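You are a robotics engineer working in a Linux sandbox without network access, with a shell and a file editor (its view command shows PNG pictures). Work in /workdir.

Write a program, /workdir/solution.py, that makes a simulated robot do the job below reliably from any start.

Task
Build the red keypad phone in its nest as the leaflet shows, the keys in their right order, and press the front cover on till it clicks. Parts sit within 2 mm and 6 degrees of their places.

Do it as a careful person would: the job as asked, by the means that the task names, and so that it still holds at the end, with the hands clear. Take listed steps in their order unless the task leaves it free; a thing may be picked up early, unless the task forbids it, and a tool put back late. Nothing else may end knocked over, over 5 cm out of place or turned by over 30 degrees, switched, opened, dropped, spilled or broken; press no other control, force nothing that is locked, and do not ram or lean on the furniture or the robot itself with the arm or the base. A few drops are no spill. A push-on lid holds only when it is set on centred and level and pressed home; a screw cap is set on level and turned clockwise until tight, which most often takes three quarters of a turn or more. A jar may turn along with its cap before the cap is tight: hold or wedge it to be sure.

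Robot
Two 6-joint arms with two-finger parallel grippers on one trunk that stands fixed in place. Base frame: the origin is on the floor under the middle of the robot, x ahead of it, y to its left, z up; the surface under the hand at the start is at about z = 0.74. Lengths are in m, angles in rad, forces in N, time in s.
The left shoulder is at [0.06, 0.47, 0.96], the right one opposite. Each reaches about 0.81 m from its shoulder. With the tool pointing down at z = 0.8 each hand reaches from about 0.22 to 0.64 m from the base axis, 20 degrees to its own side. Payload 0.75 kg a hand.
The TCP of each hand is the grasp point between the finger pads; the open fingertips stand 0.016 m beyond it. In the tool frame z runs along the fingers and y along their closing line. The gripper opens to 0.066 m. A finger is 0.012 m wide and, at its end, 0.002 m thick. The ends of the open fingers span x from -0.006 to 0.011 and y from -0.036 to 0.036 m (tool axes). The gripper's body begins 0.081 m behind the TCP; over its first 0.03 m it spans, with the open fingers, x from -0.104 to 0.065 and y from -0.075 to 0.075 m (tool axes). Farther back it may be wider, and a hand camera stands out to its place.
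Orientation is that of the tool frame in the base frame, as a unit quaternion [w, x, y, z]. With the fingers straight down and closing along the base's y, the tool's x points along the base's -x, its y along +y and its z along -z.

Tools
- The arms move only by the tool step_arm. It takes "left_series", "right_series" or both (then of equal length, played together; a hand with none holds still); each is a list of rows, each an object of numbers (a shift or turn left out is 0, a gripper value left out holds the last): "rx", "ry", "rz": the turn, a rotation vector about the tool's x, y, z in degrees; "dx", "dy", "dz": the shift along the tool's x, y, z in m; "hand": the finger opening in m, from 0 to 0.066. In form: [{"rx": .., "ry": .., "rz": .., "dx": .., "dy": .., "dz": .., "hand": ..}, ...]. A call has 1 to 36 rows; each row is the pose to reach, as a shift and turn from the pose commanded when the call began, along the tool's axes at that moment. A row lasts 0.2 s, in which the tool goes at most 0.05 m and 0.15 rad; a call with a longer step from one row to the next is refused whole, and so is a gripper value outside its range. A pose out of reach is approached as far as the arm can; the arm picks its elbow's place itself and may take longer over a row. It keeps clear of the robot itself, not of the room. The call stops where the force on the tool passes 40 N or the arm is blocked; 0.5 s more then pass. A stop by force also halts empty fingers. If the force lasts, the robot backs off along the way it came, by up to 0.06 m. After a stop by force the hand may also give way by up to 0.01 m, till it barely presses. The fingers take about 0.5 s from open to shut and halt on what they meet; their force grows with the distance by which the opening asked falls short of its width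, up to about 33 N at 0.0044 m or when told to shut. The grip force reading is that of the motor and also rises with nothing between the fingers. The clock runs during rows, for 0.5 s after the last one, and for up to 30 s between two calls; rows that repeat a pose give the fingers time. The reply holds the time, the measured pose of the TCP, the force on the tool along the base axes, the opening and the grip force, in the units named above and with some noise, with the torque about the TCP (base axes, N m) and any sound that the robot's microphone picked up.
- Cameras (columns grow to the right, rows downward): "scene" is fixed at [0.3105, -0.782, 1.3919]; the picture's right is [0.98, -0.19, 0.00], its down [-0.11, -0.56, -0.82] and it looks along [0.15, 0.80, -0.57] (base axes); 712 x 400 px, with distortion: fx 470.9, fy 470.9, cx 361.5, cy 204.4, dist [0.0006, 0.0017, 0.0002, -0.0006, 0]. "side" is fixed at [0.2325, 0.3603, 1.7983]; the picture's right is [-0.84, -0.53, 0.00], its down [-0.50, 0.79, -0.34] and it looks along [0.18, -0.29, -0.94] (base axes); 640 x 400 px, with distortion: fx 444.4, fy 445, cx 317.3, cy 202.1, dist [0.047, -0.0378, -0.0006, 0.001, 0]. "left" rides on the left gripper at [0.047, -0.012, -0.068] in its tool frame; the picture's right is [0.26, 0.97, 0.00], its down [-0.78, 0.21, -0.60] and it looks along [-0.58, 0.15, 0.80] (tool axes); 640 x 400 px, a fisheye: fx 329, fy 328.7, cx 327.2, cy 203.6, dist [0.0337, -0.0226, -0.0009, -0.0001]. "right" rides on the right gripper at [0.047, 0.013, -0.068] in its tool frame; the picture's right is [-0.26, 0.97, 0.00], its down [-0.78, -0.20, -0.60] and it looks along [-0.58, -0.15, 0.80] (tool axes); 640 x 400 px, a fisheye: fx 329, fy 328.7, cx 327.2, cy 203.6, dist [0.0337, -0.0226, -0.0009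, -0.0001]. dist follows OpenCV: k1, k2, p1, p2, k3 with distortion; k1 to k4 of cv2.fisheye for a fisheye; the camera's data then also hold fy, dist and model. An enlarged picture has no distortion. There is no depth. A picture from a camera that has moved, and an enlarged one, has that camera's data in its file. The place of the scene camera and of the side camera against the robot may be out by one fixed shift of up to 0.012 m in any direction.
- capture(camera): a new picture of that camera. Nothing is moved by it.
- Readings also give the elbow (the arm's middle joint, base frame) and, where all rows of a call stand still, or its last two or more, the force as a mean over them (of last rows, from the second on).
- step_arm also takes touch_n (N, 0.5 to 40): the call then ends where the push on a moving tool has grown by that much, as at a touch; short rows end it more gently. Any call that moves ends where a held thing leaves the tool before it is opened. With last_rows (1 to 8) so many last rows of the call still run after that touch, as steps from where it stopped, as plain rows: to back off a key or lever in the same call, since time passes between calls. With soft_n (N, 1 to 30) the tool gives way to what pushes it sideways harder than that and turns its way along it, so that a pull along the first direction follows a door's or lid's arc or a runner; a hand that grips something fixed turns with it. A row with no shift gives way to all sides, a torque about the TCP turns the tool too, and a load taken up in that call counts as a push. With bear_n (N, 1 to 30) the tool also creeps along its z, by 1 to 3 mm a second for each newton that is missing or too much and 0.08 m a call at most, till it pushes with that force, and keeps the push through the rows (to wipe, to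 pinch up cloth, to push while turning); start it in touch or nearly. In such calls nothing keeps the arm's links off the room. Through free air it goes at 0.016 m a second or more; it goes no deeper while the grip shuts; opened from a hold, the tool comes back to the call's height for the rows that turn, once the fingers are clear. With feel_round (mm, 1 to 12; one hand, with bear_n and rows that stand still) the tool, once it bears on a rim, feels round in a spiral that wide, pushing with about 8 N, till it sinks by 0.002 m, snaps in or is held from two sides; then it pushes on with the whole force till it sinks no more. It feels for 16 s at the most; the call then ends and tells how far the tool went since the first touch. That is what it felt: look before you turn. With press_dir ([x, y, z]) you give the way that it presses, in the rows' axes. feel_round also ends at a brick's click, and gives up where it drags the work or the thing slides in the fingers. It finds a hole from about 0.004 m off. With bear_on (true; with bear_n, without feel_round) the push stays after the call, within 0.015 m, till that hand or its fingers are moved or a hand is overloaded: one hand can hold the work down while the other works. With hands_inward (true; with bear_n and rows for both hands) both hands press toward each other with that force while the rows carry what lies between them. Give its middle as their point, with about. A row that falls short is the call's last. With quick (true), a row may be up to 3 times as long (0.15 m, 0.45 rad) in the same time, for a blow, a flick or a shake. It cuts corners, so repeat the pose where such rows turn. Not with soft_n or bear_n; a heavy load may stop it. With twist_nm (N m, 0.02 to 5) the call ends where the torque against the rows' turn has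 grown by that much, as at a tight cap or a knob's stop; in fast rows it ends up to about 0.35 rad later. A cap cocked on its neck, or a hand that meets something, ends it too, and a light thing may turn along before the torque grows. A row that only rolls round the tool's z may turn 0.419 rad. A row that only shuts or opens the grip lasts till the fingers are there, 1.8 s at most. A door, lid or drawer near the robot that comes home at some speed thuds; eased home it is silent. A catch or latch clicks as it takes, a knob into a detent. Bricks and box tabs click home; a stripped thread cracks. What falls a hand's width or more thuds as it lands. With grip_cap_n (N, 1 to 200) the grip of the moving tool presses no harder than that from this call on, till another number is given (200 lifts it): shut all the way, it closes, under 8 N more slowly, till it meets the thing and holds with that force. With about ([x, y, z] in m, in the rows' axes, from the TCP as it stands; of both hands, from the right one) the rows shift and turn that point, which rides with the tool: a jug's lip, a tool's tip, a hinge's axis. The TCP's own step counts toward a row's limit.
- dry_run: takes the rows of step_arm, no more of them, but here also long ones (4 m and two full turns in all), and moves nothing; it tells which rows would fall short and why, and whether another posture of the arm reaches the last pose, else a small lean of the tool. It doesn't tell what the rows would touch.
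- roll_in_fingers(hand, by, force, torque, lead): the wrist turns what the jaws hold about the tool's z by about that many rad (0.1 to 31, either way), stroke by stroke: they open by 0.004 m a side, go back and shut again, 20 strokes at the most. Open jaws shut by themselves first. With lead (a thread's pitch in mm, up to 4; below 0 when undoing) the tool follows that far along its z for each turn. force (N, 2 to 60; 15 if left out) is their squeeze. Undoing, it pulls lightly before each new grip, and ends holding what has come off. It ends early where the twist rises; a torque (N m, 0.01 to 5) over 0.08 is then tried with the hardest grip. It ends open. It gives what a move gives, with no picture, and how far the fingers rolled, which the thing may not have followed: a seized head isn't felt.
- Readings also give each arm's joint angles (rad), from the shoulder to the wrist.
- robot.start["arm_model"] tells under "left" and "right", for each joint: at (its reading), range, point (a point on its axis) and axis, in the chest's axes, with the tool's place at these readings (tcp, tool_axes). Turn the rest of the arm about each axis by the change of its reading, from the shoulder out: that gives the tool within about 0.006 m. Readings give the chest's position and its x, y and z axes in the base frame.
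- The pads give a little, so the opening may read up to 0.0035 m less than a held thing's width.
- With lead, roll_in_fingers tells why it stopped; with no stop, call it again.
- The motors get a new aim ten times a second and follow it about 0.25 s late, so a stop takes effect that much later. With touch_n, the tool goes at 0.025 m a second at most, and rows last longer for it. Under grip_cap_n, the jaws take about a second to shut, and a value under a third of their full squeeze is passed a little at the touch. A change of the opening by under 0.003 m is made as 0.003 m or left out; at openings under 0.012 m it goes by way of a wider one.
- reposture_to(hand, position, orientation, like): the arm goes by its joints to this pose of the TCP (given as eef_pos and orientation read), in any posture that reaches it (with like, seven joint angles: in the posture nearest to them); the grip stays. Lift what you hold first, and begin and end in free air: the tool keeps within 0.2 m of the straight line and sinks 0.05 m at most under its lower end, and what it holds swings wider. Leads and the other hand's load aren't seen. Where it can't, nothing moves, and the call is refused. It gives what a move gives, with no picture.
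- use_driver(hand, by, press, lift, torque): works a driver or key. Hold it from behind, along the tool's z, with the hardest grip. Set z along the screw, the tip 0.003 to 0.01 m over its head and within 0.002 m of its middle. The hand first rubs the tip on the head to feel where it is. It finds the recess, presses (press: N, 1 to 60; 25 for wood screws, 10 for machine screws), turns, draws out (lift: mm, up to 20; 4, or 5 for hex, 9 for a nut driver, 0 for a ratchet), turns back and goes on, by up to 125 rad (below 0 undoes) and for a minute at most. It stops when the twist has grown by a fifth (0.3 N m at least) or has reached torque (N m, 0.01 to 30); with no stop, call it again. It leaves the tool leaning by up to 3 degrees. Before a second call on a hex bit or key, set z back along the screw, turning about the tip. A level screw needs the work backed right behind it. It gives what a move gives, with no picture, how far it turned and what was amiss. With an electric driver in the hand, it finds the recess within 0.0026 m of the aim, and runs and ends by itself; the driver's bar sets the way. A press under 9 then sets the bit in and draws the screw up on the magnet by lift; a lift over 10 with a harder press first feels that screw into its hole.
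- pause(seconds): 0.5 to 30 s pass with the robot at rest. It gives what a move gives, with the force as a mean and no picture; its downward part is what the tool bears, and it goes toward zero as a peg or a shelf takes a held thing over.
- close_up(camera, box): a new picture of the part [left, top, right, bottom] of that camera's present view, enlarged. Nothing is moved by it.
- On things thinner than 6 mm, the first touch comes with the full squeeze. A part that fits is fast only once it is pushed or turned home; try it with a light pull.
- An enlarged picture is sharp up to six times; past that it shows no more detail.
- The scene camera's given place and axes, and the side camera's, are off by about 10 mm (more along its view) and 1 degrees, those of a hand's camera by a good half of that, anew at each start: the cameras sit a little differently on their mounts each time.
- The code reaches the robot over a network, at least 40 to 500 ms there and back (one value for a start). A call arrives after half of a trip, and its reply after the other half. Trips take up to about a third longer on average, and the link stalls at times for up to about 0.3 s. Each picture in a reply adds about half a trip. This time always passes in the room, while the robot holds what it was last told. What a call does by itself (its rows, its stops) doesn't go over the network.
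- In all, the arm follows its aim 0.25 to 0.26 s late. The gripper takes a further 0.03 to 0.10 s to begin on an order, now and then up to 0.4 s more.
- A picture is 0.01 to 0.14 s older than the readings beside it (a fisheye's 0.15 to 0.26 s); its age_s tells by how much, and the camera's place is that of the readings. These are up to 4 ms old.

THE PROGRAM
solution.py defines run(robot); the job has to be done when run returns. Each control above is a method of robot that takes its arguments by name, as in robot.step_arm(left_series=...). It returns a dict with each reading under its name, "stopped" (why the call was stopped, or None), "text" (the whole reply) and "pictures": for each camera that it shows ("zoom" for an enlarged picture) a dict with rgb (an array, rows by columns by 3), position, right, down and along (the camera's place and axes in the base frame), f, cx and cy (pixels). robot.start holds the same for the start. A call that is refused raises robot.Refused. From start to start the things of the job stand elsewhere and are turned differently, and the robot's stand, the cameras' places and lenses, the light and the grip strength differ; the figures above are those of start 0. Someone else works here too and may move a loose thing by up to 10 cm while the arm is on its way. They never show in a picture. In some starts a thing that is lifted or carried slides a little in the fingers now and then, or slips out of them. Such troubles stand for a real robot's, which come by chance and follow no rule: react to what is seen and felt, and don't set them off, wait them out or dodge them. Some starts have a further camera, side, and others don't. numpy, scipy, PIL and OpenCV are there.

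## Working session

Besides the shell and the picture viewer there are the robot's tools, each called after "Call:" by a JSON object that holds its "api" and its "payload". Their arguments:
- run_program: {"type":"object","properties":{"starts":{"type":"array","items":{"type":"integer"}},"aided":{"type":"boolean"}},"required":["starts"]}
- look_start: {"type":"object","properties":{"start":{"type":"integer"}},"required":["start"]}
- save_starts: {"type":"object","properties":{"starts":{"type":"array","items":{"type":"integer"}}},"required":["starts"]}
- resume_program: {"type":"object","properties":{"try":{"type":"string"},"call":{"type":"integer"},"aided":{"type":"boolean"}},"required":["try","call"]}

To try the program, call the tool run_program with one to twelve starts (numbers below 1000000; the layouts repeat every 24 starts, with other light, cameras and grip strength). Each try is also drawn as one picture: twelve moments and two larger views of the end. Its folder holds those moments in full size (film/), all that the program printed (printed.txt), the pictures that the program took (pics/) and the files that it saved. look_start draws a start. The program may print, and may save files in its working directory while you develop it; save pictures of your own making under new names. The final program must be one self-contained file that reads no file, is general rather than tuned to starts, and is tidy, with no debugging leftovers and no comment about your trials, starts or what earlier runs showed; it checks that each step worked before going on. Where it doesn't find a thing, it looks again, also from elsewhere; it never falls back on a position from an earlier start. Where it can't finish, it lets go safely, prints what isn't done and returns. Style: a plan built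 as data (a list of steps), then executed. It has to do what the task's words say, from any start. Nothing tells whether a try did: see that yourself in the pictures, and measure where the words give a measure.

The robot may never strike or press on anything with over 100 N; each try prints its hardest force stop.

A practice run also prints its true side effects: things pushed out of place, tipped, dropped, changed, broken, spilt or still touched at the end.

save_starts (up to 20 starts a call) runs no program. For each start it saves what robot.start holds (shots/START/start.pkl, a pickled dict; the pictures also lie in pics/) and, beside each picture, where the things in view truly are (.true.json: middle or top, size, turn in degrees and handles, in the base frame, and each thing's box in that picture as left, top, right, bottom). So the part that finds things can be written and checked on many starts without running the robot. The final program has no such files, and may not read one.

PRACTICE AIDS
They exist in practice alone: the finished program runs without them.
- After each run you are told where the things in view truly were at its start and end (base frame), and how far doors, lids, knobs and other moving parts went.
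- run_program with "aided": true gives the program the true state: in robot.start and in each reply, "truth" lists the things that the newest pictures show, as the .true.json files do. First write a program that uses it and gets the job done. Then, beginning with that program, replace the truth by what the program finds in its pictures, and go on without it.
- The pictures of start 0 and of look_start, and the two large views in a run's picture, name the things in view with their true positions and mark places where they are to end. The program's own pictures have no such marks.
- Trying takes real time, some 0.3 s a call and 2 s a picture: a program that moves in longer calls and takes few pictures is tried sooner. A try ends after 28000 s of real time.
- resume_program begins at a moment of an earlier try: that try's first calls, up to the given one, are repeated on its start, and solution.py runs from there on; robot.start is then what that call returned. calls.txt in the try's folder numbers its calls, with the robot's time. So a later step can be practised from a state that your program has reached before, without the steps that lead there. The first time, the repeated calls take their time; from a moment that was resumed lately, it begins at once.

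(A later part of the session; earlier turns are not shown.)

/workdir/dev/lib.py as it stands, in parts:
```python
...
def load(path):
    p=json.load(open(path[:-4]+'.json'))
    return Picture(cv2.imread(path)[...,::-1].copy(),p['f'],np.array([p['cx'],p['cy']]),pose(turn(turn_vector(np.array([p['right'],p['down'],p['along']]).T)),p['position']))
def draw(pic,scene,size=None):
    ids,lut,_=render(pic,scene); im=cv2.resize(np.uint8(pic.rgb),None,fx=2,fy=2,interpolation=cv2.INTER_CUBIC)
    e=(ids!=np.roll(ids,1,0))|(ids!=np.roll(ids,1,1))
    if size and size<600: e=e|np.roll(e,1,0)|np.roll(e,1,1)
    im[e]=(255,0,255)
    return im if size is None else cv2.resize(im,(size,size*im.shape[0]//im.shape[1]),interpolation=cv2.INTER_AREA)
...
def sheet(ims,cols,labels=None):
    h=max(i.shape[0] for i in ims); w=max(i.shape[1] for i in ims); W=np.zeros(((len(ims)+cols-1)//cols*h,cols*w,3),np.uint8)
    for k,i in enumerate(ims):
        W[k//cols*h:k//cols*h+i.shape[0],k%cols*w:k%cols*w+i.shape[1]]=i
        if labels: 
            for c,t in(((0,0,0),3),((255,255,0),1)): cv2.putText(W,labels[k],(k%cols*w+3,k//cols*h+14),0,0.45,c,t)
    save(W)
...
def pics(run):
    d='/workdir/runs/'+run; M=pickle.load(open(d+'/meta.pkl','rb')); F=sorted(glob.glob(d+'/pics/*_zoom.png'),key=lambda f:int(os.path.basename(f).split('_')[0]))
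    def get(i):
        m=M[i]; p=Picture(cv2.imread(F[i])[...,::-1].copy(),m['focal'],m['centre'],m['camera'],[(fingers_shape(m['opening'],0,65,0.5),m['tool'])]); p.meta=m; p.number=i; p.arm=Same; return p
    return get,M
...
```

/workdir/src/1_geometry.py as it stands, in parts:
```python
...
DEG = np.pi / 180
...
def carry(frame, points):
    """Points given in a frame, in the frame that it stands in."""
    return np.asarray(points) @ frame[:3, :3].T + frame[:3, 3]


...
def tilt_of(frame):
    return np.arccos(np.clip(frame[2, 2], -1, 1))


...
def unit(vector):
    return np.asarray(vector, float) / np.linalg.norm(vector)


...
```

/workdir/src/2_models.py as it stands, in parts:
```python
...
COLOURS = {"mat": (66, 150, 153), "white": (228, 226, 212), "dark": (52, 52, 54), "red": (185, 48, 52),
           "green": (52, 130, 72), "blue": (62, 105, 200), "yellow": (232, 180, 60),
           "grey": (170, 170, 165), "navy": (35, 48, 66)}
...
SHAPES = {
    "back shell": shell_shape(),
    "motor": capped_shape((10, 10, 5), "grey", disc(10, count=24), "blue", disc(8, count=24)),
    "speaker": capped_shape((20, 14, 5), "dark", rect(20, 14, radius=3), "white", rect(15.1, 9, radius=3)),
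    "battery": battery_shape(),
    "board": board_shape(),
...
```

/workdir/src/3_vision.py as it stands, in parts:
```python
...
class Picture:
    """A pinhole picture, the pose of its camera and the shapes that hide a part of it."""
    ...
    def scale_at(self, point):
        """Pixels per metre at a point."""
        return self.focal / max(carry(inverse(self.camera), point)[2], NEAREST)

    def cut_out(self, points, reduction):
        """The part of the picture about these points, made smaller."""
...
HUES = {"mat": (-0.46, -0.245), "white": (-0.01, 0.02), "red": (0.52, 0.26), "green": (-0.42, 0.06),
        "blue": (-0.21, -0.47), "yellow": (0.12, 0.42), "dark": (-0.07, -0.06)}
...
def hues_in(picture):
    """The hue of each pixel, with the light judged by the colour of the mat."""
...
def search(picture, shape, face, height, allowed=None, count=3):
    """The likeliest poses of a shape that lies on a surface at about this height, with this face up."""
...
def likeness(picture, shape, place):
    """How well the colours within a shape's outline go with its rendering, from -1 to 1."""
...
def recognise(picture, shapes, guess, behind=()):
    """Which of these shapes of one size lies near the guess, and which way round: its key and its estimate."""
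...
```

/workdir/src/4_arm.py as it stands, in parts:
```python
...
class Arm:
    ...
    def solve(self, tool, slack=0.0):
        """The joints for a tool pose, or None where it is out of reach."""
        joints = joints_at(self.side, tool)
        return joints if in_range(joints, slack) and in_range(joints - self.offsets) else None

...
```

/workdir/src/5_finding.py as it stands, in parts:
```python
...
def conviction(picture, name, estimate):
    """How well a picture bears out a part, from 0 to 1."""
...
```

```bash
cd /workdir; cat src/7_job.py src/8_run.py
```

```text
# ---------------------------------------------------------------- the plan

@dataclass
class Seat:
    """Put a part on its support, at this place (mm, in the support's frame), between guides this tall (mm)."""
    part: str
    support: str
    at: tuple
    guide: float


@dataclass
class Press:
    """Press a seated part home at these points (mm, in its frame)."""
    part: str
    points: tuple


PLAN = [
    Seat("back shell", "nest", (0, 0, NEST_TOP + 1.8), 4.5),
    Seat("motor", "back shell", (14.5, 34, SHELL_FLOOR), 2.7),
    Seat("speaker", "back shell", (-10.5, 34, SHELL_FLOOR), 2.7),
    Seat("battery", "back shell", (0, -18, SHELL_FLOOR), 2.7),
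    Seat("board", "back shell", (0, 0, BOARD_SEAT), 4.9),
    Seat("earpiece", "board", (0, 52.4, BOARD_TOP), 2.0),
    Seat("display", "board", (0, 27, BOARD_TOP), 2.0),
    Seat("key frame", "board", (0, -27, BOARD_TOP), 3.7),
    Seat("call row", "key frame", (0, 25, 0), 2.4),
    Seat("row 123", "key frame", (0, 14, 0), 2.4),
    Seat("row 456", "key frame", (0, 3, 0), 2.4),
    Seat("row 789", "key frame", (0, -8, 0), 2.4),
    Seat("row *0#", "key frame", (0, -19, 0), 2.4),
    Seat("front cover", "back shell", (0, 0, SHELL_RIM), 8.8)]
SEATS = {step.part: step for step in PLAN if isinstance(step, Seat)}


# ---------------------------------------------------------------- the workplace

TABLE_HEIGHT = 0.74
OVERVIEWS = ((0.45, 0.1, 25), (0.45, 0.1, 55), (0.48, 0.22, 25), (0.42, 0.02, 35))
NEST_VIEWS = (((0, 0, 1), 2.2), ((-0.7, 0, 1), -0.8), ((0, 0.7, 1), 0.7), ((-0.5, 0.5, 1), -2.4),
              ((-0.6, -0.3, 1), 0.8), ((0.3, 0.5, 1), 2.4), ((-0.9, 0.2, 1), 2.6))
WORK_AREA = (np.array([0.24, -0.44]), np.array([0.76, 0.55]))
SURVEY_SLANTS = ((0, 0, 1), (-0.4, 0.3, 1), (-0.3, -0.4, 1))


def side_for(point):
    return "left" if point[1] > -0.02 else "right"


class Workplace:
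    """The arms, the table, the nest and the parts, as far as they have been measured."""

    def __init__(self, robot):
        self.table = Table(TABLE_HEIGHT)
        self.arms = {side: Arm(robot, side, self.table) for side in ("right", "left")}
        self.calibration = Calibration(list(self.arms.values()))
        self.nest = self.active = None
        self.seated, self.loose, self.overviews = [], {}, []
        self.surveys = 0

    def use(self, side):
        """The arm on this side, with the other one out of its way."""
        if self.active != side:
            self.arms["left" if side == "right" else "right"].park()
            self.active = side
        return self.arms[side]

    def seat_of(self, name):
        if name == "nest":
            return self.nest
        return self.seat_of(SEATS[name].support) @ pose(None, np.array(SEATS[name].at) * MM)

    @property
    def built(self):
        return [(NEST, self.nest)] + [(SHAPES[name], self.seat_of(name)) for name in self.seated]

    def loose_things(self, but=None):
        return [(SHAPES[name], places[0].pose) for name, places in self.loose.items() if places and name != but]

    def remember(self, name, places):
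        self.loose[name] = places
        self.table.furnish(self.loose_things())

    def sight_nest(self, arm, picture, known):
        guesses = [Estimate(self.calibration.nest, spread(0.004, 2 * DEG))] if known else []
        for attempt in range(2):
            seen = max((recognise(picture, {"nest": NEST}, guess)[1] for guess in guesses),
                       key=lambda estimate: estimate.score, default=None)
            if seen and seen.score > 0.5 and (seen.pose[:3, 1] @ self.calibration.nest[:3, 1] > 0.9
                                              or not self.calibration.has_nest):
                if not self.calibration.has_nest:
                    self.calibration.guess_nest(seen.pose, TABLE_HEIGHT)
                self.calibration.add(arm, picture, seen, of_nest=True)
                return True
            guesses = search(picture, NEST, "top", TABLE_HEIGHT)
        return False

    def calibrate(self, side):
        arm, sign = self.use(side), 1 if side == "left" else -1
        fingers_seen = nest_seen = False
        for number, (x, y, lean) in enumerate(OVERVIEWS):
            if number >= 2 and fingers_seen and nest_seen:
                break
            arm.go(joints_at(side, tool_pose([x, y * sign, TABLE_HEIGHT + 0.24], np.pi, lean * DEG)), WIDE_OPEN)
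            fingers_seen = fingers_seen or self.calibration.add_fingers(arm)
            picture = arm.photo()
            nest_seen |= self.sight_nest(arm, picture, nest_seen)
            self.overviews.append(picture)
        if not (fingers_seen and nest_seen):
            raise Trouble("the %s camera does not find the nest and its own fingers" % side)
        self.table.redraw(self.overviews)
        self.table.find_leaflet(self.calibration.nest)
        sights = 0
        for (x, y, z), spin in NEST_VIEWS:
            picture = arm.look(self.calibration.nest[:3, 3], 0.19, 0.1, (x, y * sign, z), spin * sign)
            sights += self.sight_nest(arm, picture, True)
        if sights < 4:
            raise Trouble("the %s arm could not be calibrated" % side)
        self.nest = self.calibration.nest
        self.table.height = self.nest[2, 3]

    def survey(self):
        """Picture all of the work area that is not known to be bare, and find the loose parts in it."""
        table, pictures = self.table, []
        slant = SURVEY_SLANTS[self.surveys % len(SURVEY_SLANTS)]
        spots = np.mgrid[tuple(slice(low, high, 0.008) for low, high in zip(*WORK_AREA))].reshape(2, -1).T
        spots = np.column_stack([spots, np.full(len(spots), table.height)])
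        spots = spots[table.terrain(~widened(table.nest | (table.leaflet > 0), 0.012)).at(spots)]
        if self.surveys:
            table.bare[:] = False
        while len(spots := spots[~table.terrain(table.bare).at(spots)]):
            first = spots[np.argmax(spots[:, 1] * (1 if self.active == "left" or not pictures else -1))]
            near = np.linalg.norm(spots - first, axis=1) < 0.11
            aim = spots[near].mean(axis=0)
            pictures.append(self.use(side_for(aim)).look(aim, 0.22, 0.125, slant))
            shown = table.terrain(~widened(~table.note(pictures[-1]), 0.02)).at(spots)
            spots = spots[~shown & (np.linalg.norm(spots - first, axis=1) > 0.03)]
        if not self.surveys:
            table.redraw(self.overviews + pictures)
            table.find_leaflet(self.nest)
        self.surveys += 1
        self.loose = find_parts(pictures, [name for name in SEATS if name not in self.seated], {}, table)
        table.furnish(self.loose_things())

    def inspect(self, name, guess):
        """Look closely from two sides at what lies near a guess. True if it is the named part."""
        centre, shape = middle_of(name, guess), SHAPES[name]
        arm = self.use(side_for(centre))
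        inward = unit((SHOULDER[arm.side] - centre) * (1, 1, 0))
        pictures = [arm.look(centre, 0.135 + 0.5 * shape.radius, shape.radius + 0.025,
                             UP + 0.15 * inward + aside * np.cross(UP, inward)) for aside in (-0.4, 0.4)]
        for picture in pictures:
            self.table.note(picture)
        sure, member, seen = study(pictures, name, guess.loosened(2 * MM, 3 * DEG), self.table.height, self.built)
        if sure <= 0 or not rests_near(member, seen, self.table.height):
            return False
        if face_up(seen.pose) != "top":
            member = name
        if member not in self.seated:
            self.remember(member, [squared_up(member, seen, self.seat_of(member))])
        return member == name

    def look_round(self, name, centre):
        """Where a part may be that has gone from a place."""
        arm = self.use(side_for(centre))
        pictures = [arm.look(centre + (x, y, 0), 0.22, 0.125) for x, y in ((-0.05, -0.05), (-0.05, 0.05), (0.04, 0))]
        for picture in pictures:
            self.table.note(picture)
        known = {other: places[0] for other, places in self.loose.items() if places and other != name}
        return find_parts(pictures, [name], known, self.table, with_nest=True).get(name, [])

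    def locate(self, name):
        """A part's estimate, from a close look; it is searched for, farther and farther afield, if need be."""
        last = [middle_of(name, seen) for seen in self.loose.get(name, [])[:1]]
        searches = [functools.partial(self.look_round, name, centre) for centre in last] + [None] * len(SURVEY_SLANTS)
        guesses = self.loose.get(name, [])
        while not any(self.inspect(name, guess) for guess in guesses[:3]):
            self.remember(name, [])
            if not searches:
                raise Trouble("the %s is not to be found" % name)
            nearby = searches.pop(0)
            if not nearby:
                self.survey()
            guesses = nearby() if nearby else self.loose.get(name, [])
        return self.loose[name][0]


# ---------------------------------------------------------------- handling the parts

GRIP_FORCE = 14
HOLD_DOUBT = (1.0 * MM, 3 * DEG)
MOVES_PER_PART = 10


def corner_gap(shape, first, second):
    """How far the corners of a shape in one pose are from those in another, sideways and upward."""
    gaps = carry(second, shape.corners) - carry(first, shape.corners)
    return np.linalg.norm(gaps[:, :2], axis=1).max(), np.abs(gaps[:, 2]).max()


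class Handling:
    """Brings one part from wherever it lies into its seat."""

    def __init__(self, place, step):
        self.place, self.step, self.name, self.shape = place, step, step.part, SHAPES[step.part]
        self.arm = self.held = self.width = None
        self.lifted, self.failed = False, []

    def sight(self, *guesses):
        """The part near one of these guesses in a picture from where the hand is now."""
        first, built = guesses[0], self.place.built
        picture = self.arm.photo(middle_of(self.name, first), self.shape.radius + 0.01)
        sightings = [fit(picture, self.shape, guess, built, start=guess.loosened(1.5 * MM, 2 * DEG)) for guess in guesses]
        for wider in (True, False):
            sure, seen = max(((conviction(picture, self.name, seen), seen) for seen in sightings), key=lambda s: s[0])
            if sure < 0.35 and wider:
                others = search(picture, self.shape, face_up(first.pose), carry(first.pose, self.shape.corners)[:, 2].min(),
                                lambda points: np.linalg.norm((points - middle_of(self.name, first))[:, :2], axis=1) < 0.02)
                sightings += [recognise(picture, {self.name: self.shape}, guess, built)[1]
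                              for guess in [first.loosened(4 * MM, 12 * DEG)] + others]
        if sure <= 0:
            raise Lost("the %s is not where it should be" % self.name)
        return squared_up(self.name, seen, first.pose)

    def sight_support(self, place):
        """The frame that moves the known phone onto the one in a picture that is taken from here."""
        support = self.step.support
        shape, known = SHAPES.get(support, NEST), self.place.seat_of(support)
        picture = self.arm.photo(self.place.seat_of(self.name)[:3, 3], max(self.shape.radius, 0.035) + 0.01)
        number = (["nest"] + self.place.seated).index(support)
        picture.hiding = [*self.place.built[number + 1:], (self.shape, place), *picture.hiding]
        guess = Estimate(known, spread(np.array([1, 1, 0.6]) * MM, np.array([0.3, 0.3, 1]) * DEG))
        seen = fit(picture, shape, guess, self.place.built[:number], start=guess.loosened(1 * MM, 0))
        return seen.pose @ inverse(known) if seen.score > 0.4 else np.eye(4)

    def is_holding(self):
        return self.arm.opening > max(self.width - 4 * MM, 0.4 * self.width)

    def check_hold(self, *others):
        """Measure how the part sits in the fingers."""
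        tool = self.arm.tool
        if not self.is_holding():
            raise Lost("the %s is not in the fingers" % self.name)
        self.held = self.sight(*(held.moved(tool).loosened(*HOLD_DOUBT) for held in (self.held, *others))).moved(inverse(tool))
        self.arm.load = carry(self.held.pose, self.shape.corners)

    def pick(self, move, seen):
        arm = self.arm = self.place.use(move.arm.side)
        tool = seen.pose @ move.grasp.hold
        away = unit(UP - tool[:3, 1] * tool[2, 1])
        hover = arm.solve(shifted(tool, away * HOVER))
        arm.go(arm.solve(shifted(tool, UP * HOVER)) if hover is None else hover, WIDE_OPEN)
        seen = self.sight(seen.loosened(0.6 * MM, 0.4 * DEG))
        self.place.loose[self.name] = [seen]
        if max(corner_gap(self.shape, tool @ inverse(move.grasp.hold), seen.pose)) > 5 * MM:
            raise Lost("the %s has moved" % self.name)
        tool = seen.pose @ move.grasp.hold
        lowest = carry(tool, finger_points(move.grasp.width))[:, 2].min() - self.place.table.height
        arm.slide(shifted(tool, away * 0.01), move.opening)
        if pressing := lowest < 0.9 * MM:
            short = arm.land(shifted(tool, -UP * lowest), TIP, 8 * MM, 0.0, 0.8 * MM, 1.5 * DEG) + lowest
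        else:
            arm.settle(shifted(tool, away * 0.008), TIP, 1.0 * MM, 2.5 * MM, 1.5 * DEG)
            arm.slide(shifted(tool, away * 0.5 * MM))
            short = -arm.settle(tool, TIP, 0.8 * MM, 0.45 * MM, 1.5 * DEG)[2]
        if short > 2.5 * MM:
            raise Trouble("the fingers do not get down beside the %s" % self.name)
        arm.grip(0.0, pressing, grip_cap_n=GRIP_FORCE)
        self.width, self.held = move.grasp.width, seen.moved(inverse(arm.tool))
        self.held.pose[1, 3] += carry(inverse(tool) @ arm.tool, TIP)[1]
        if not -4 * MM < arm.opening - self.width < 2.5 * MM + move.grasp.room:
            raise Trouble("the fingers have missed the %s" % self.name)
        self.lifted = True
        arm.slide(shifted(arm.tool, UP * HOVER))
        squared = [] if move.grasp.square is None else [Estimate(inverse(move.grasp.square), spread(2 * MM, 6 * DEG))]
        self.check_hold(*squared)

    def let_go(self):
        """Open the fingers a little and draw them away upward."""
        arm = self.arm
        if self.held is not None:
            self.place.loose[self.name] = [self.held.moved(arm.tool).loosened(*HOLD_DOUBT)]
            self.held, self.lifted, arm.load = None, False, np.zeros((0, 3))
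            arm.grip(max(arm.opening, self.width) + RELEASE, grip_cap_n=200)
        arm.slide(shifted(arm.tool, UP * HOVER))

    def grasp(self):
        return Grasp(inverse(self.held.pose), self.width)

    def carry_over(self, target):
        """Bring the held part to hover over a target."""
        joints = self.arm.solve(shifted(target @ inverse(self.held.pose), UP * HOVER))
        if joints is None:
            raise Trouble("the %s cannot be put down as it is held" % self.name)
        self.arm.go(joints)

    def put_on_table(self, planner, target):
        self.carry_over(target)
        goal = shifted(target @ inverse(self.held.pose), UP * planner.drop(self.grasp(), target))
        self.arm.land(goal, carry(self.held.pose, self.shape.middle), 8 * MM, 0.0, 4 * MM, 3 * DEG)
        self.let_go()

    def put_in_seat(self, planner, target):
        arm, guide = self.arm, self.step.guide * MM
        angle = float(np.clip(0.45 * MM / self.shape.radius, 0.45 * DEG, 1.5 * DEG))
        self.carry_over(target)
        for _ in range(3):
            arm.slide(shifted(target @ inverse(self.held.pose), UP * (guide + 7 * MM)))
            self.check_hold()
            drop = planner.drop(self.grasp(), target)
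            goal = shifted(self.sight_support(arm.tool @ self.held.pose) @ target @ inverse(self.held.pose), UP * drop)
            gate = max(guide - drop - 0.5 * MM, 0.0)
            if arm.land(goal, self.held.pose[:3, 3], gate + 3 * MM, gate, 0.45 * MM, angle) < 1.2 * MM:
                break
        self.let_go()

    def is_seated(self):
        """Whether the part that was just let go lies in its seat."""
        self.arm.grip(WIDE_OPEN)
        seat = self.place.seat_of(self.name)
        seen = self.sight(Estimate(seat, spread(1 * MM, 4 * DEG)))
        self.place.loose[self.name] = [seen]
        sideways, upward = corner_gap(self.shape, self.sight_support(seen.pose) @ seat, seen.pose)
        return sideways < 1.3 * MM and upward < 1.4 * MM

    def attempt(self, planner, move, seen):
        """Carry out a move. True if that has seated the part."""
        self.pick(move, seen)
        put = planner.move_as_held(self.arm, self.grasp(), move.to_seat)
        if not put.to_seat:
            self.put_on_table(planner, put.target)
            return False
        self.put_in_seat(planner, put.target)
        if not self.is_seated():
            raise Trouble("the %s does not lie in its seat" % self.name)
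        return True

    def recover(self, planner):
        """Free the hand after a trouble; what it has lifted is set down on the table."""
        arm = self.arm
        if self.lifted:
            arm.grip(0.0)
            if self.is_holding():
                self.put_on_table(planner, planner.anywhere(arm, self.grasp()))
                return
            place = arm.tool @ self.held.pose
            self.held.pose = inverse(arm.tool) @ resting(self.shape, place[:3, :3], np.append(place[:2, 3], self.place.table.height))
        self.let_go()

    def run(self):
        for _ in range(MOVES_PER_PART):
            seen = self.place.locate(self.name)
            planner = Planner(self.place, self.step)
            move = planner.best_move(seen.pose, self.failed)
            try:
                if self.attempt(planner, move, seen):
                    self.place.seated.append(self.name)
                    self.place.remember(self.name, [])
                    return
            except Trouble as trouble:
                if self.lifted or not isinstance(trouble, Lost):
                    self.failed.append(move)
                self.recover(planner)
        raise Trouble("the %s could not be seated" % self.name)


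# ---------------------------------------------------------------- pressing

def press_home(place, step):
    raise Trouble("not written")


# ---------------------------------------------------------------- the job

def carry_out(place, step):
    if isinstance(step, Seat):
        Handling(place, step).run()
    else:
        press_home(place, step)


def run(robot):
    place, steps = Workplace(robot), list(PLAN)
    try:
        for side in place.arms:
            place.calibrate(side)
        place.survey()
        while steps:
            carry_out(place, steps[0])
            steps.pop(0)
    except (Trouble, robot.Refused) as trouble:
        print("Stopped: %s. Not done: %s." % (trouble, ", ".join(step.part for step in steps)))
    for arm in place.arms.values():
        arm.park()
```

Call:
{"api": "run_program", "payload": {"starts": [0,1], "aided": true}}

```text
start 0: the program ran to its end; ended at 1281 s after 810 calls; force stops 0; side effects: none; picture: runs/022_start0/film.png
truly, at the start (base frame, m): red back shell middle [0.371, 0.086, 0.746], turned 10.0 degrees; white battery middle [0.564, 0.243, 0.743], turned -117.0 degrees; ringer speaker middle [0.49, 0.282, 0.753], turned -90.0 degrees; keypad board middle [0.591, 0.426, 0.748], turned -82.0 degrees; small display middle [0.632, -0.037, 0.753], turned -75.0 degrees; earpiece middle [0.49, 0.382, 0.753], turned -90.0 degrees; key frame middle [0.439, -0.035, 0.741], turned -70.0 degrees; call key row middle [0.611, -0.109, 0.752], turned -104.0 degrees; key row one to three middle [0.407, -0.105, 0.743], turned -115.0 degrees; key row four to six middle [0.652, -0.168, 0.743], turned -87.0 degrees; key row seven to nine middle [0.467, -0.126, 0.754], turned -92.0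 degrees; star key row middle [0.493, -0.11, 0.752], turned -86.0 degrees; red front cover middle [0.631, -0.313, 0.744], turned -146.0 degrees
truly, at the end (base frame, m): red back shell middle [0.537, 0.078, 0.756], turned -90.0 degrees; white battery middle [0.564, 0.243, 0.743], turned -117.0 degrees; ringer speaker middle [0.49, 0.282, 0.753], turned -90.0 degrees; vibration motor middle [0.49, 0.332, 0.753], turned -90.0 degrees; keypad board middle [0.591, 0.426, 0.748], turned -82.0 degrees; small display middle [0.632, -0.037, 0.753], turned -75.0 degrees; earpiece middle [0.49, 0.382, 0.753], turned -90.0 degrees; key frame middle [0.439, -0.035, 0.741], turned -70.0 degrees; call key row middle [0.611, -0.109, 0.752], turned -104.0 degrees; key row one to three middle [0.407, -0.105, 0.743], turned -115.0 degrees; key row four to six middle [0.652, -0.168, 0.743], turned -87.0 degrees; key row seven to nine middle [0.467, -0.126, 0.754], turned -92.0 degrees; star key row middle [0.493, -0.11, 0.752], turned -86.0 degrees; red front cover middle [0.631, -0.313, 0.744], turned -146.0 degrees; stubby screwdriver middle [0.33, -0.758, 0.756], turned -86.0 degrees; blue holder jaw middle [0.525, -0.768, 0.748], turned 180.0 degrees
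Stopped: the motor is not to be found. Not done: motor, speaker, battery, board, earpiece, display, key frame, call row, row 123, row 456, row 789, row *0#, front cover.

start 1: the program ran to its end; ended at 1224 s after 886 calls; force stops 0; side effects: none; picture: runs/022_start1/film.png
truly, at the start (base frame, m): red back shell middle [0.552, 0.138, 0.746], turned -89.0 degrees; white battery middle [0.663, 0.219, 0.743], turned -66.0 degrees; ringer speaker middle [0.49, 0.232, 0.753], turned -90.0 degrees; vibration motor middle [0.49, 0.282, 0.753], turned -90.0 degrees; keypad board middle [0.601, 0.345, 0.752], turned -84.0 degrees; small display middle [0.662, -0.083, 0.749], turned -66.0 degrees; earpiece middle [0.49, 0.333, 0.753], turned -90.0 degrees; key frame middle [0.522, -0.08, 0.752], turned -102.0 degrees; call key row middle [0.59, -0.11, 0.743], turned -110.0 degrees; key row one to three middle [0.397, -0.059, 0.743], turned -123.0 degrees; key row four to six middle [0.61, -0.217, 0.743], turned -67.0 degrees; key row seven to nine middle [0.443, -0.147, 0.743], turned -126.0 degrees; star key row middle [0.565, -0.197, 0.751], turned -79.0 degrees; red front cover middle [0.651, -0.357, 0.744], turned -111.0 degrees
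truly, at the end (base frame, m): red back shell middle [0.537, 0.027, 0.756], turned -90.0 degrees; white battery middle [0.663, 0.219, 0.743], turned -66.0 degrees; ringer speaker middle [0.49, 0.232, 0.753], turned -90.0 degrees; keypad board middle [0.601, 0.345, 0.752], turned -84.0 degrees; small display middle [0.662, -0.083, 0.749], turned -66.0 degrees; key frame middle [0.522, -0.08, 0.752], turned -102.0 degrees; call key row middle [0.59, -0.11, 0.743], turned -110.0 degrees; key row one to three middle [0.397, -0.059, 0.743], turned -123.0 degrees; key row four to six middle [0.61, -0.217, 0.743], turned -67.0 degrees; key row seven to nine middle [0.443, -0.147, 0.743], turned -126.0 degrees; star key row middle [0.565, -0.197, 0.751], turned -79.0 degrees; red front cover middle [0.651, -0.357, 0.744], turned -111.0 degrees
Stopped: the motor is not to be found. Not done: motor, speaker, battery, board, earpiece, display, key frame, call row, row 123, row 456, row 789, row *0#, front cover.
```

```bash
cd /workdir; cat runs/022_start0/log.txt | cut -c1-230; echo; cat runs/022_start1/log.txt | cut -c1-230; cat dev/lib.py dev/sh.py
```

```text
   5   11.1   grip 28.0 -> 28.0 F 0.0
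   8   14.5   grip 66.0 -> 65.9 F 0.0
  37   66.9 cal right off [-0.  -0.5  0.2  1.5 -1.6 -0.6] mount [-0.2  4.  15.3] [-0.   0.3  0.6] nest [537.2 82.2 743.7|y-89.7 t0.0] res [0.7 0.6 0.9 0.5 0.9 1.3 0.8 2.4 1.8 0.9 1.2]
  40   81.5   grip 28.0 -> 28.0 F 0.0
  43   85.3   grip 66.0 -> 65.9 F 0.0
  72  136.7 cal left off [ 0.3 -0.2  0.1  0.1 -0.9  3.2] mount [ 3.4 -5.  -3.6] [ 0.3  1.  -0.2] nest [540.0 79.3 741.8|y-90.0 t0.1] res [0.7 0.7 0.9 0.6 0.9 1.2 0.7 2.5 1.9 1.  1.2 0.8 0.6 1.5 1.  0.5 0.4 0.8 0.8 0.6 1.7 1.6]
 211  325.1 survey pic 67 cpu 43 missing []
 211  325.1 ===== 0 back shell (resume at call 211)
 218  372.5  inspect back shell True pic 69 [375.8 84.9 742.4|y10.0 t0.2] 0.76 from guess (0.52 0.07 -0.12|-0.1 0.2 -0.0) cpu 1.1 T[371 86 740|y10 t0]
 218  372.5  plan l>seat c2.1 w56 o66 lean15 tip[ -0.  -13.2   2.5] tool tilt 15 [540.0 79.3 751.9|y-90.0 t0.1] cpu 0.4
 218  372.5  > pick
 221  378.8   sight pic 70 [375.8 85.0 742.3|y10.1 t0.3] 0.81 d (-0.00 0.06 -0.11|-0.2 -0.1 0.1) T[371 86 740|y10 t0]
 223  381.4   settle n 1 miss [ 0.   0.8 -0.  -0.1 -0.1  0.1]
 224  382.4   settle n 0 miss [ 0.4  0.3 -0.2  0.2 -0.   0.1]
 225  383.5   grip 0.0 -> 55.7 F 12.4
 228  386.8   sight pic 71 [373.5 83.9 770.6|y9.3 t0.5] 0.83 d (0.51 -0.36 0.75|-0.1 0.2 -0.6) T[368 85 768|y9 t0]
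 228  386.8  as held l>seat c0.8 w56 o66 lean15 tip[ -0.4 -13.4   1.8] tool tilt 15 [540.0 79.3 751.9|y-90.0 t0.1] drop 0.0
 228  386.8  > put_in_seat
 232  395.6   sight pic 72 [542.0 78.0 766.0|y-90.0 t0.7] 0.79 d (-0.24 0.36 -0.79|0.1 0.1 -0.1) T[539 76 763|y-90 t1]
 234  397.2   support pic 73 (-0.03 -0.18 0.41|-0.0 -0.0 0.0)
 235  398.6   settle n 0 miss [-0.4 -0.2 -0.3  0.1  0.2  0.1]
 236  400.1   land short 0.7 miss [ 0.5 -0.  -0.7 -0.2 -0.2  0.1] q [57.4 53.9]
 237  401.2   grip 60.5 -> 60.6 F 0.1
 239  404.4   grip 66.0 -> 65.6 F 0.1
 241  405.5   sight pic 74 [539.6 79.7 752.5|y-90.0 t0.2] 0.76 d (-0.40 -0.44 0.61|-0.0 -0.1 -0.0) T[537 78 750|y-90 t0]
 243  407.1   support pic 75 (-0.06 -0.53 0.20|-0.0 -0.0 -0.0)
 243  407.1  seated? True
 243  407.1 ===== 1 motor (resume at call 243)
 249  418.4  inspect motor False pic 77 [494.2 334.9 736.2|y-158.0 t2.9] 0.66 from guess (0.00 0.00 0.00|0.0 0.0 0.0) cpu 8.3 T[490 332 751|y-90 t0]
 258  436.0  look_round motor 1
 264  449.1  inspect motor False pic 82 [491.8 335.1 739.6|y141.4 t5.1] 0.57 from guess (0.00 0.00 0.00|0.0 0.0 0.0) cpu 8.2 T[490 332 751|y-90 t0]
 449  686.1 survey pic 143 cpu 71 missing []
 455  727.1  inspect motor False pic 145 [494.3 332.4 740.4|y23.7 t4.4] 0.66 from guess (0.00 0.00 0.00|0.0 0.0 0.0) cpu 7.4 T[490 332 751|y-90 t0]
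 622  942.2 survey pic 200 cpu 59 missing []
 628  982.5  inspect motor False pic 202 [491.9 336.8 739.9|y12.4 t4.8] 0.56 from guess (0.00 0.00 0.00|0.0 0.0 0.0) cpu 5.4 T[490 332 751|y-90 t0]
 801 1220.2 survey pic 259 cpu 44 missing ['battery']
 808 1268.4  inspect motor False pic 261 [494.8 335.3 740.8|y17.4 t6.8] 0.60 from guess (0.00 0.00 0.00|0.0 0.0 0.0) cpu 8.2 T[490 332 751|y-90 t0]
 810 1280.7 END cpu 272

   5   10.9   grip 28.0 -> 28.0 F 0.0
   8   14.3   grip 66.0 -> 66.1 F 0.0
  37   60.8 cal right off [-0.  -0.2 -0.2  0.9 -0.7  1.6] mount [ 0.6 -1.1 -6.6] [-0.2 -0.7 -0. ] nest [537.0 30.8 743.3|y-89.7 t0.0] res [0.7 0.6 1.3 0.7 1.  0.7 1.  0.6 1.1 1.6 0.6]
  41   75.0   grip 28.0 -> 28.0 F 0.1
  44   78.4   grip 66.0 -> 66.1 F 0.0
  73  127.0 cal left off [ 1.  -0.5 -0.2 -1.6  1.1 -1.4] mount [1.6 4.1 3.8] [-0.4  0.1 -0.3] nest [537.9 30.7 744.3|y-89.6 t0.2] res [0.6 0.6 1.3 0.7 1.1 0.7 0.9 0.6 1.  1.6 0.6 1.  0.5 1.8 1.6 0.5 1.  0.4 0.8 1.5 2.5 1. ]
 233  312.7 survey pic 74 cpu 49 missing []
 233  312.7 ===== 0 back shell (resume at call 233)
 240  358.8  inspect back shell True pic 76 [551.7 141.9 744.8|y-88.5 t0.5] 0.86 from guess (-0.11 -0.03 0.22|-0.4 0.2 -0.1) cpu 1.1 T[552 138 740|y-89 t0]
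 240  358.8  plan l>seat c2.2 w56 o66 lean25 tip[ -0.  -39.8   3.3] tool tilt 25 [537.8 30.7 754.4|y-89.6 t0.2] cpu 0.3
 240  358.8  > pick
 244  368.9   sight pic 77 [551.8 141.9 745.1|y-88.5 t0.4] 0.78 d (0.00 0.09 0.25|-0.1 -0.1 -0.0) T[552 138 740|y-89 t0]
 246  371.2   settle n 1 miss [ 0.1 -1.   0.2  0.2  0.1 -0. ]
 250  374.4   settle n 3 miss [-0.1 -0.5  0.1  0.1  0.2 -0.1]
 251  375.4   grip 0.0 -> 55.7 F 12.3
 254  378.0   sight pic 78 [551.9 141.2 774.5|y-88.4 t0.2] 0.72 d (-0.27 0.93 0.82|-0.0 -0.1 0.2) T[552 138 769|y-89 t0]
 254  378.0  as held l>seat c2.2 w56 o66 lean25 tip[  0.1 -40.3   2.8] tool tilt 25 [537.8 30.7 754.4|y-89.6 t0.2] drop 1.1
 254  378.0  > put_in_seat
 258  382.8   sight pic 79 [537.4 31.3 764.0|y-89.4 t0.2] 0.72 d (0.09 0.04 -0.77|0.0 0.1 -0.1) T[537 28 759|y-90 t0]
 260  384.0   support pic 80 (0.07 0.10 -0.07|0.1 0.1 0.1)
 265  388.1   settle n 5 miss [ 0.1 -0.4  0.4 -0.   0.2 -0.2]
 267  390.4   land short 1.4 miss [-1.  -0.7 -1.4 -0.2  0.5  0.2] q [56.5 58. ]
 270  392.6   sight pic 81 [538.7 30.6 766.0|y-89.6 t0.5] 0.74 d (0.03 0.46 1.40|0.2 -0.2 0.1) T[538 27 761|y-90 t0]
 272  393.8   support pic 82 (0.01 0.23 0.27|0.2 0.1 0.1)
 276  397.2   settle n 3 miss [ 0.3 -0.3  0.1  0.  -0.2  0. ]
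 278  399.7   land short 3.1 miss [ 0.3  0.4 -3.1  0.2 -0.3 -0.2] q [56.5 57.3]
 281  401.7   sight pic 83 [535.4 34.1 763.0|y-89.4 t0.5] 0.74 d (-0.64 -0.26 -0.76|0.1 0.2 0.2) T[535 31 758|y-90 t0]
 283  402.9   support pic 84 (-0.03 0.21 0.33|0.2 0.0 0.1)
 290  408.8   settle n 7 miss [-0.3  0.1 -0.1  0.2  0.1  0.1]
 292  411.3   land short 0.9 miss [-0.6 -0.2 -0.9  0.1  0.1  0. ] q [56.6 57.8]
 293  412.8   grip 60.5 -> 60.5 F 0.0
 295  415.7   grip 66.0 -> 65.5 F 0.1
 297  416.8   sight pic 85 [537.8 30.5 754.9|y-89.2 t0.7] 0.76 d (0.20 -0.07 0.53|0.1 0.6 0.4) T[537 27 750|y-90 t0]
 299  418.0   support pic 86 (0.20 0.07 0.16|0.1 0.2 0.1)
 299  418.0  seated? True
 299  418.0 ===== 1 motor (resume at call 299)
 305  428.6  inspect motor False pic 88 [493.3 285.2 741.6|y-138.3 t7.4] 0.68 from guess (0.00 0.00 0.00|0.0 0.0 0.0) cpu 5.4 T[490 282 751|y-90 t0]
 314  442.3  look_round motor 1
 320  452.2  inspect motor False pic 93 [487.8 285.1 741.4|y28.1 t5.8] 0.63 from guess (0.00 0.00 0.00|0.0 0.0 0.0) cpu 3.2 T[490 282 751|y-90 t0]
 490  655.5 survey pic 149 cpu 50 missing []
 496  693.5  inspect motor False pic 151 [490.1 280.5 744.5|y-86.1 t2.5] 0.62 from guess (0.00 0.00 0.00|0.0 0.0 0.0) cpu 5.6 T[490 282 751|y-90 t0]
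 677  904.2 survey pic 211 cpu 47 missing []
 684  951.0  inspect motor False pic 213 [489.4 286.1 740.9|y155.9 t4.9] 0.72 from guess (0.00 0.00 0.00|0.0 0.0 0.0) cpu 2.6 T[490 282 751|y-90 t0]
 877 1170.9 survey pic 277 cpu 50 missing []
 884 1217.7  inspect motor False pic 279 [488.2 282.1 743.6|y94.2 t5.0] 0.64 from guess (0.00 0.00 0.00|0.0 0.0 0.0) cpu 2.7 T[490 282 751|y-90 t0]
 886 1224.0 END cpu 233
import glob,sys,json,pickle,time,os
for f in sorted(glob.glob('/workdir/src/*.py')): exec(compile(open(f).read(),f,'exec'))
np.set_printoptions(linewidth=200,suppress=True,precision=2)
def load(path):
    p=json.load(open(path[:-4]+'.json'))
    return Picture(cv2.imread(path)[...,::-1].copy(),p['f'],np.array([p['cx'],p['cy']]),pose(turn(turn_vector(np.array([p['right'],p['down'],p['along']]).T)),p['position']))
def draw(pic,scene,size=None):
    ids,lut,_=render(pic,scene); im=cv2.resize(np.uint8(pic.rgb),None,fx=2,fy=2,interpolation=cv2.INTER_CUBIC)
    e=(ids!=np.roll(ids,1,0))|(ids!=np.roll(ids,1,1))
    if size and size<600: e=e|np.roll(e,1,0)|np.roll(e,1,1)
    im[e]=(255,0,255)
    return im if size is None else cv2.resize(im,(size,size*im.shape[0]//im.shape[1]),interpolation=cv2.INTER_AREA)
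def save(im,path='/workdir/dev/v.png'): cv2.imwrite(path,np.ascontiguousarray(np.uint8(im)[...,::-1]))
def sheet(ims,cols,labels=None):
    h=max(i.shape[0] for i in ims); w=max(i.shape[1] for i in ims); W=np.zeros(((len(ims)+cols-1)//cols*h,cols*w,3),np.uint8)
    for k,i in enumerate(ims):
        W[k//cols*h:k//cols*h+i.shape[0],k%cols*w:k%cols*w+i.shape[1]]=i
        if labels: 
            for c,t in(((0,0,0),3),((255,255,0),1)): cv2.putText(W,labels[k],(k%cols*w+3,k//cols*h+14),0,0.45,c,t)
    save(W)
TRUE={'red back shell':'back shell','white battery':'battery','ringer speaker':'speaker','vibration motor':'motor','motor':'motor','earpiece':'earpiece','keypad board':'board','key frame':'key frame','small display':'display','red front cover':'front cover','call key row':'call row','key row one to three':'row 123','key row four to six':'row 456','key row seven to nine':'row 789','star key row':'row *0#'}
class Same:
    posed=staticmethod(lambda p:p)
def pics(run):
    d='/workdir/runs/'+run; M=pickle.load(open(d+'/meta.pkl','rb')); F=sorted(glob.glob(d+'/pics/*_zoom.png'),key=lambda f:int(os.path.basename(f).split('_')[0]))
    def get(i):
        m=M[i]; p=Picture(cv2.imread(F[i])[...,::-1].copy(),m['focal'],m['centre'],m['camera'],[(fingers_shape(m['opening'],0,65,0.5),m['tool'])]); p.meta=m; p.number=i; p.arm=Same; return p
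    return get,M
class FakeRobot:
    def __init__(s): s.start=pickle.load(open('/workdir/shots/0/start.pkl','rb'))
def state(path):
    src=open('/workdir/dev/hook.py').read(); g=dict(globals()); g['G']={}
    exec(src[src.index('def load_state'):src.index('def carry_out')],g); return g['load_state'](FakeRobot(),'/workdir/runs/'+path)
# sh.py run cols size pic... : pictures with the logged estimates drawn in (negative number = plain)
from lib import *
run=sys.argv[1]; cols,size=int(sys.argv[2]),int(sys.argv[3]); get,M=pics(run); S=pickle.load(open('/workdir/runs/%s/seen.pkl'%run,'rb'))
ims=[];lab=[]
for a in sys.argv[4:]:
    i=abs(int(a)); p=get(i); sc=[] if a[0]=='-' else [(SHAPES.get(n,NEST),q) for k,n,q in S if k==i or (k==i+1 and M[i]['by']=='look' and M[i+1]['by']=='look')][-1:]
    if not sc: p.hiding=()
    ims.append(draw(p,sc,size)); lab.append('%d %s'%(i,M[i]['by']))
sheet(ims,cols,lab)
```

```bash
cd /workdir/dev; export OMP_NUM_THREADS=1 OPENBLAS_NUM_THREADS=1; python sh.py 022_start0 4 400 -76 -77 76 77 -81 -82 -144 -145 && echo ok
```

```text
ok
```

View /workdir/dev/v.png

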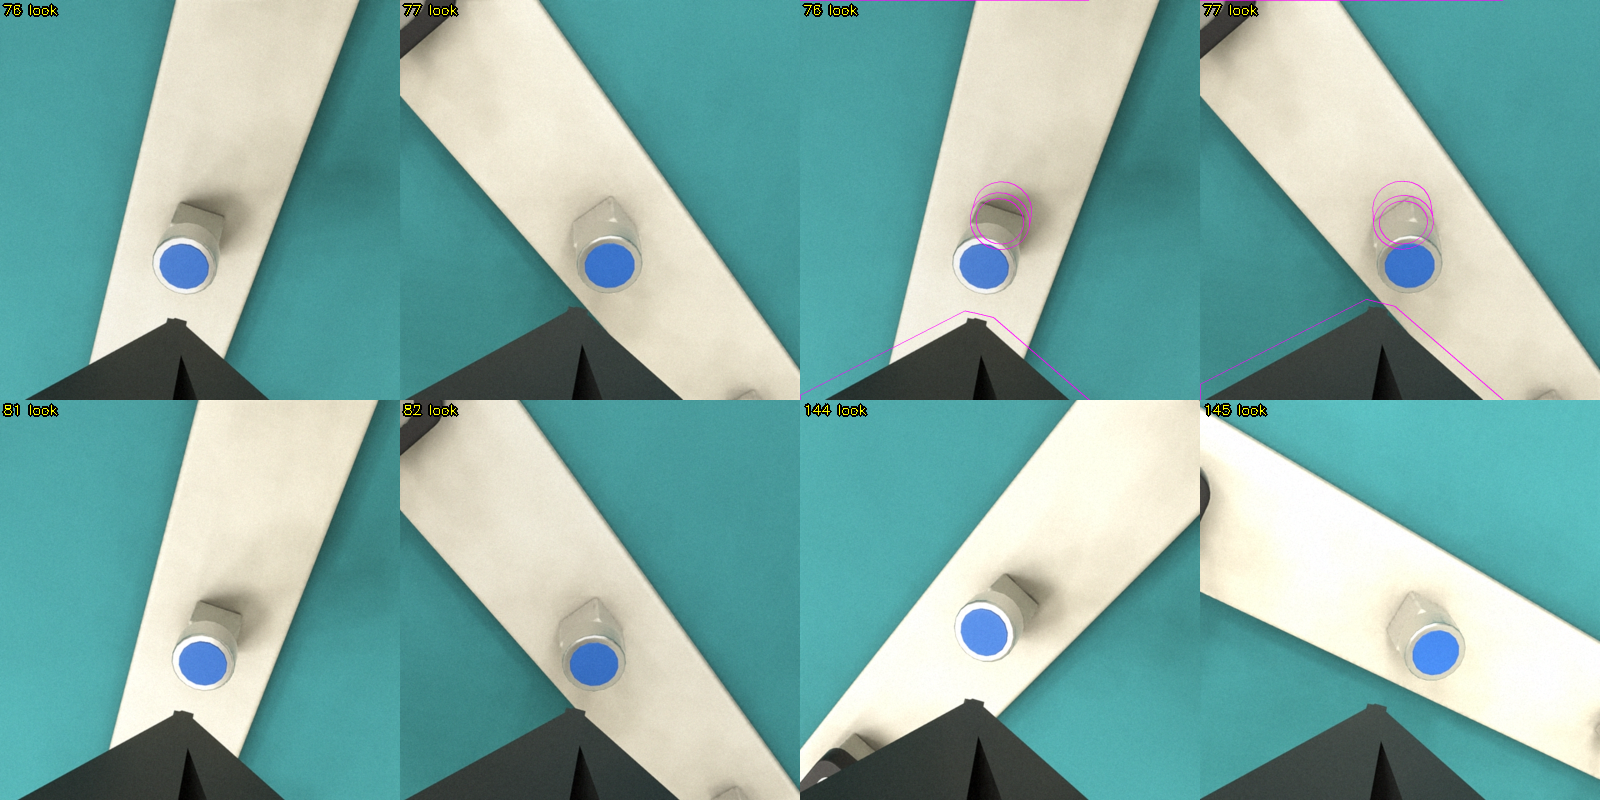

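```bash
cd /workdir/dev; export OMP_NUM_THREADS=1 OPENBLAS_NUM_THREADS=1; cat > t1.py <<'E'
from lib import *
for run,idx in (('022_start0',(76,77,81,82,144,145,201,202,260,261)),('022_start1',(87,88,92,93,150,151,212,213,278,279))):
    get,M=pics(run); S=pickle.load(open('/workdir/runs/%s/seen.pkl'%run,'rb'))
    g=[q for k,n,q in S if n=='motor'][0]
    rays=[];out=[]
    for i in idx:
        p=get(i); sh=SHAPES['motor']
        c=search(p,sh,'top',0.752,lambda q:np.linalg.norm((q-g[:3,3])[:,:2],axis=1)<0.025,count=1)
        k,e=recognise(p,{'m':sh},c[0])
        top=carry(e.pose,[0,0,0.005]); eye=p.camera[:3,3]
        rays.append((eye,unit(top-eye),np.linalg.norm(top-eye))); out.append((i,e,p))
    A=sum(np.eye(3)-np.outer(d,d) for _,d,_ in rays); b=sum((np.eye(3)-np.outer(d,d))@o for o,d,_ in rays); X=np.linalg.solve(A,b)
    print(run,X*1e3)
    for (o,d,r),(i,e,p) in zip(rays,out):
        print(i,'px/mm %.1f'%(p.scale_at(X)/1e3),'ratio %.3f'%(r/np.linalg.norm(X-o)),'off ray %.2f'%(np.linalg.norm(np.cross(d,X-o))*1e3),'score %.2f'%e.score,'tilt %.1f'%(tilt_of(e.pose)/DEG),'conv %.2f'%conviction(p,'motor',e),'like %.2f'%likeness(p,sh,e.pose))
ims=[]
for i,e,p in out[:4]:
    q=p.cut_out(carry(e.pose,sh.corners),1); q=Picture(cv2.resize(q.rgb,None,fx=3,fy=3,interpolation=cv2.INTER_CUBIC).clip(0,255),q.focal*3,(q.centre+.5)*3-.5,q.camera)
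    ims.append(cv2.resize(draw(q,[(sh,e.pose)]),(400,400),interpolation=cv2.INTER_AREA)); ims.append(cv2.resize(draw(q,[]),(400,400),interpolation=cv2.INTER_AREA))
sheet(ims,4)
E
python t1.py
```

```text
022_start0 [493.85 334.72 756.58]
76 px/mm 10.4 ratio 1.029 off ray 0.24 score 0.46 tilt 2.1 conv 0.39 like 0.85
77 px/mm 10.5 ratio 1.020 off ray 0.16 score 0.31 tilt 2.3 conv 0.00 like 0.67
81 px/mm 10.2 ratio 1.033 off ray 0.13 score 0.46 tilt 1.7 conv 0.39 like 0.85
82 px/mm 10.2 ratio 1.005 off ray 0.03 score 0.29 tilt 4.1 conv 0.00 like 0.69
144 px/mm 10.4 ratio 1.037 off ray 0.13 score 0.51 tilt 1.3 conv 0.45 like 0.88
145 px/mm 10.1 ratio 1.006 off ray 0.07 score 0.30 tilt 4.0 conv 0.00 like 0.74
201 px/mm 10.2 ratio 1.027 off ray 0.40 score 0.48 tilt 1.6 conv 0.41 like 0.86
202 px/mm 10.2 ratio 1.019 off ray 0.05 score 0.38 tilt 2.1 conv 0.00 like 0.78
260 px/mm 10.0 ratio 1.030 off ray 0.36 score 0.49 tilt 2.1 conv 0.42 like 0.86
261 px/mm 10.3 ratio 1.017 off ray 0.13 score 0.32 tilt 2.6 conv 0.00 like 0.69Traceback (most recent call last):
  File "/workdir/dev/t1.py", line 9, in <module>
    k,e=recognise(p,{'m':sh},c[0])
                             ~^^^
IndexError: list index out of range
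```

```bash
cd /workdir/dev; export OMP_NUM_THREADS=1 OPENBLAS_NUM_THREADS=1; cat > t2.py <<'E'
from lib import *
ims=[]
for run,idx in (('022_start0',(76,77)),('022_start1',(87,88))):
    get,M=pics(run); S=pickle.load(open('/workdir/runs/%s/seen.pkl'%run,'rb'))
    g=[q for k,n,q in S if n=='motor'][0]
    for i in idx:
        p=get(i); sh=SHAPES['motor']
        h=hues_in(p); ys,xs=np.nonzero(h==list(HUES).index('blue')); print(len(xs), p.rgb.shape)
        c=search(p,sh,'top',0.752,lambda q:np.linalg.norm((q-g[:3,3])[:,:2],axis=1)<0.025,count=1)
        print(i,len(c))
        if not c: ims+= [cv2.resize(p.rgb,(400,400)),cv2.resize(np.uint8(np.array([COLOURS[k] for k in HUES]))[h],(400,400))]; continue
        k,e=recognise(p,{'m':sh},c[0])
        q=p.cut_out(carry(e.pose,sh.corners),1); q=Picture(cv2.resize(q.rgb,None,fx=3,fy=3,interpolation=cv2.INTER_CUBIC).clip(0,255),q.focal*3,(q.centre+.5)*3-.5,q.camera)
        ims.append(cv2.resize(draw(q,[(sh,e.pose)]),(400,400),interpolation=cv2.INTER_AREA)); ims.append(cv2.resize(draw(q,[]),(400,400),interpolation=cv2.INTER_AREA))
sheet(ims,4)
E
python t2.py
```

```text
4342 (640, 640, 3)
76 1
4436 (640, 640, 3)
77 1
287 (640, 640, 3)
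87 0
0 (640, 640, 3)
88 0
```

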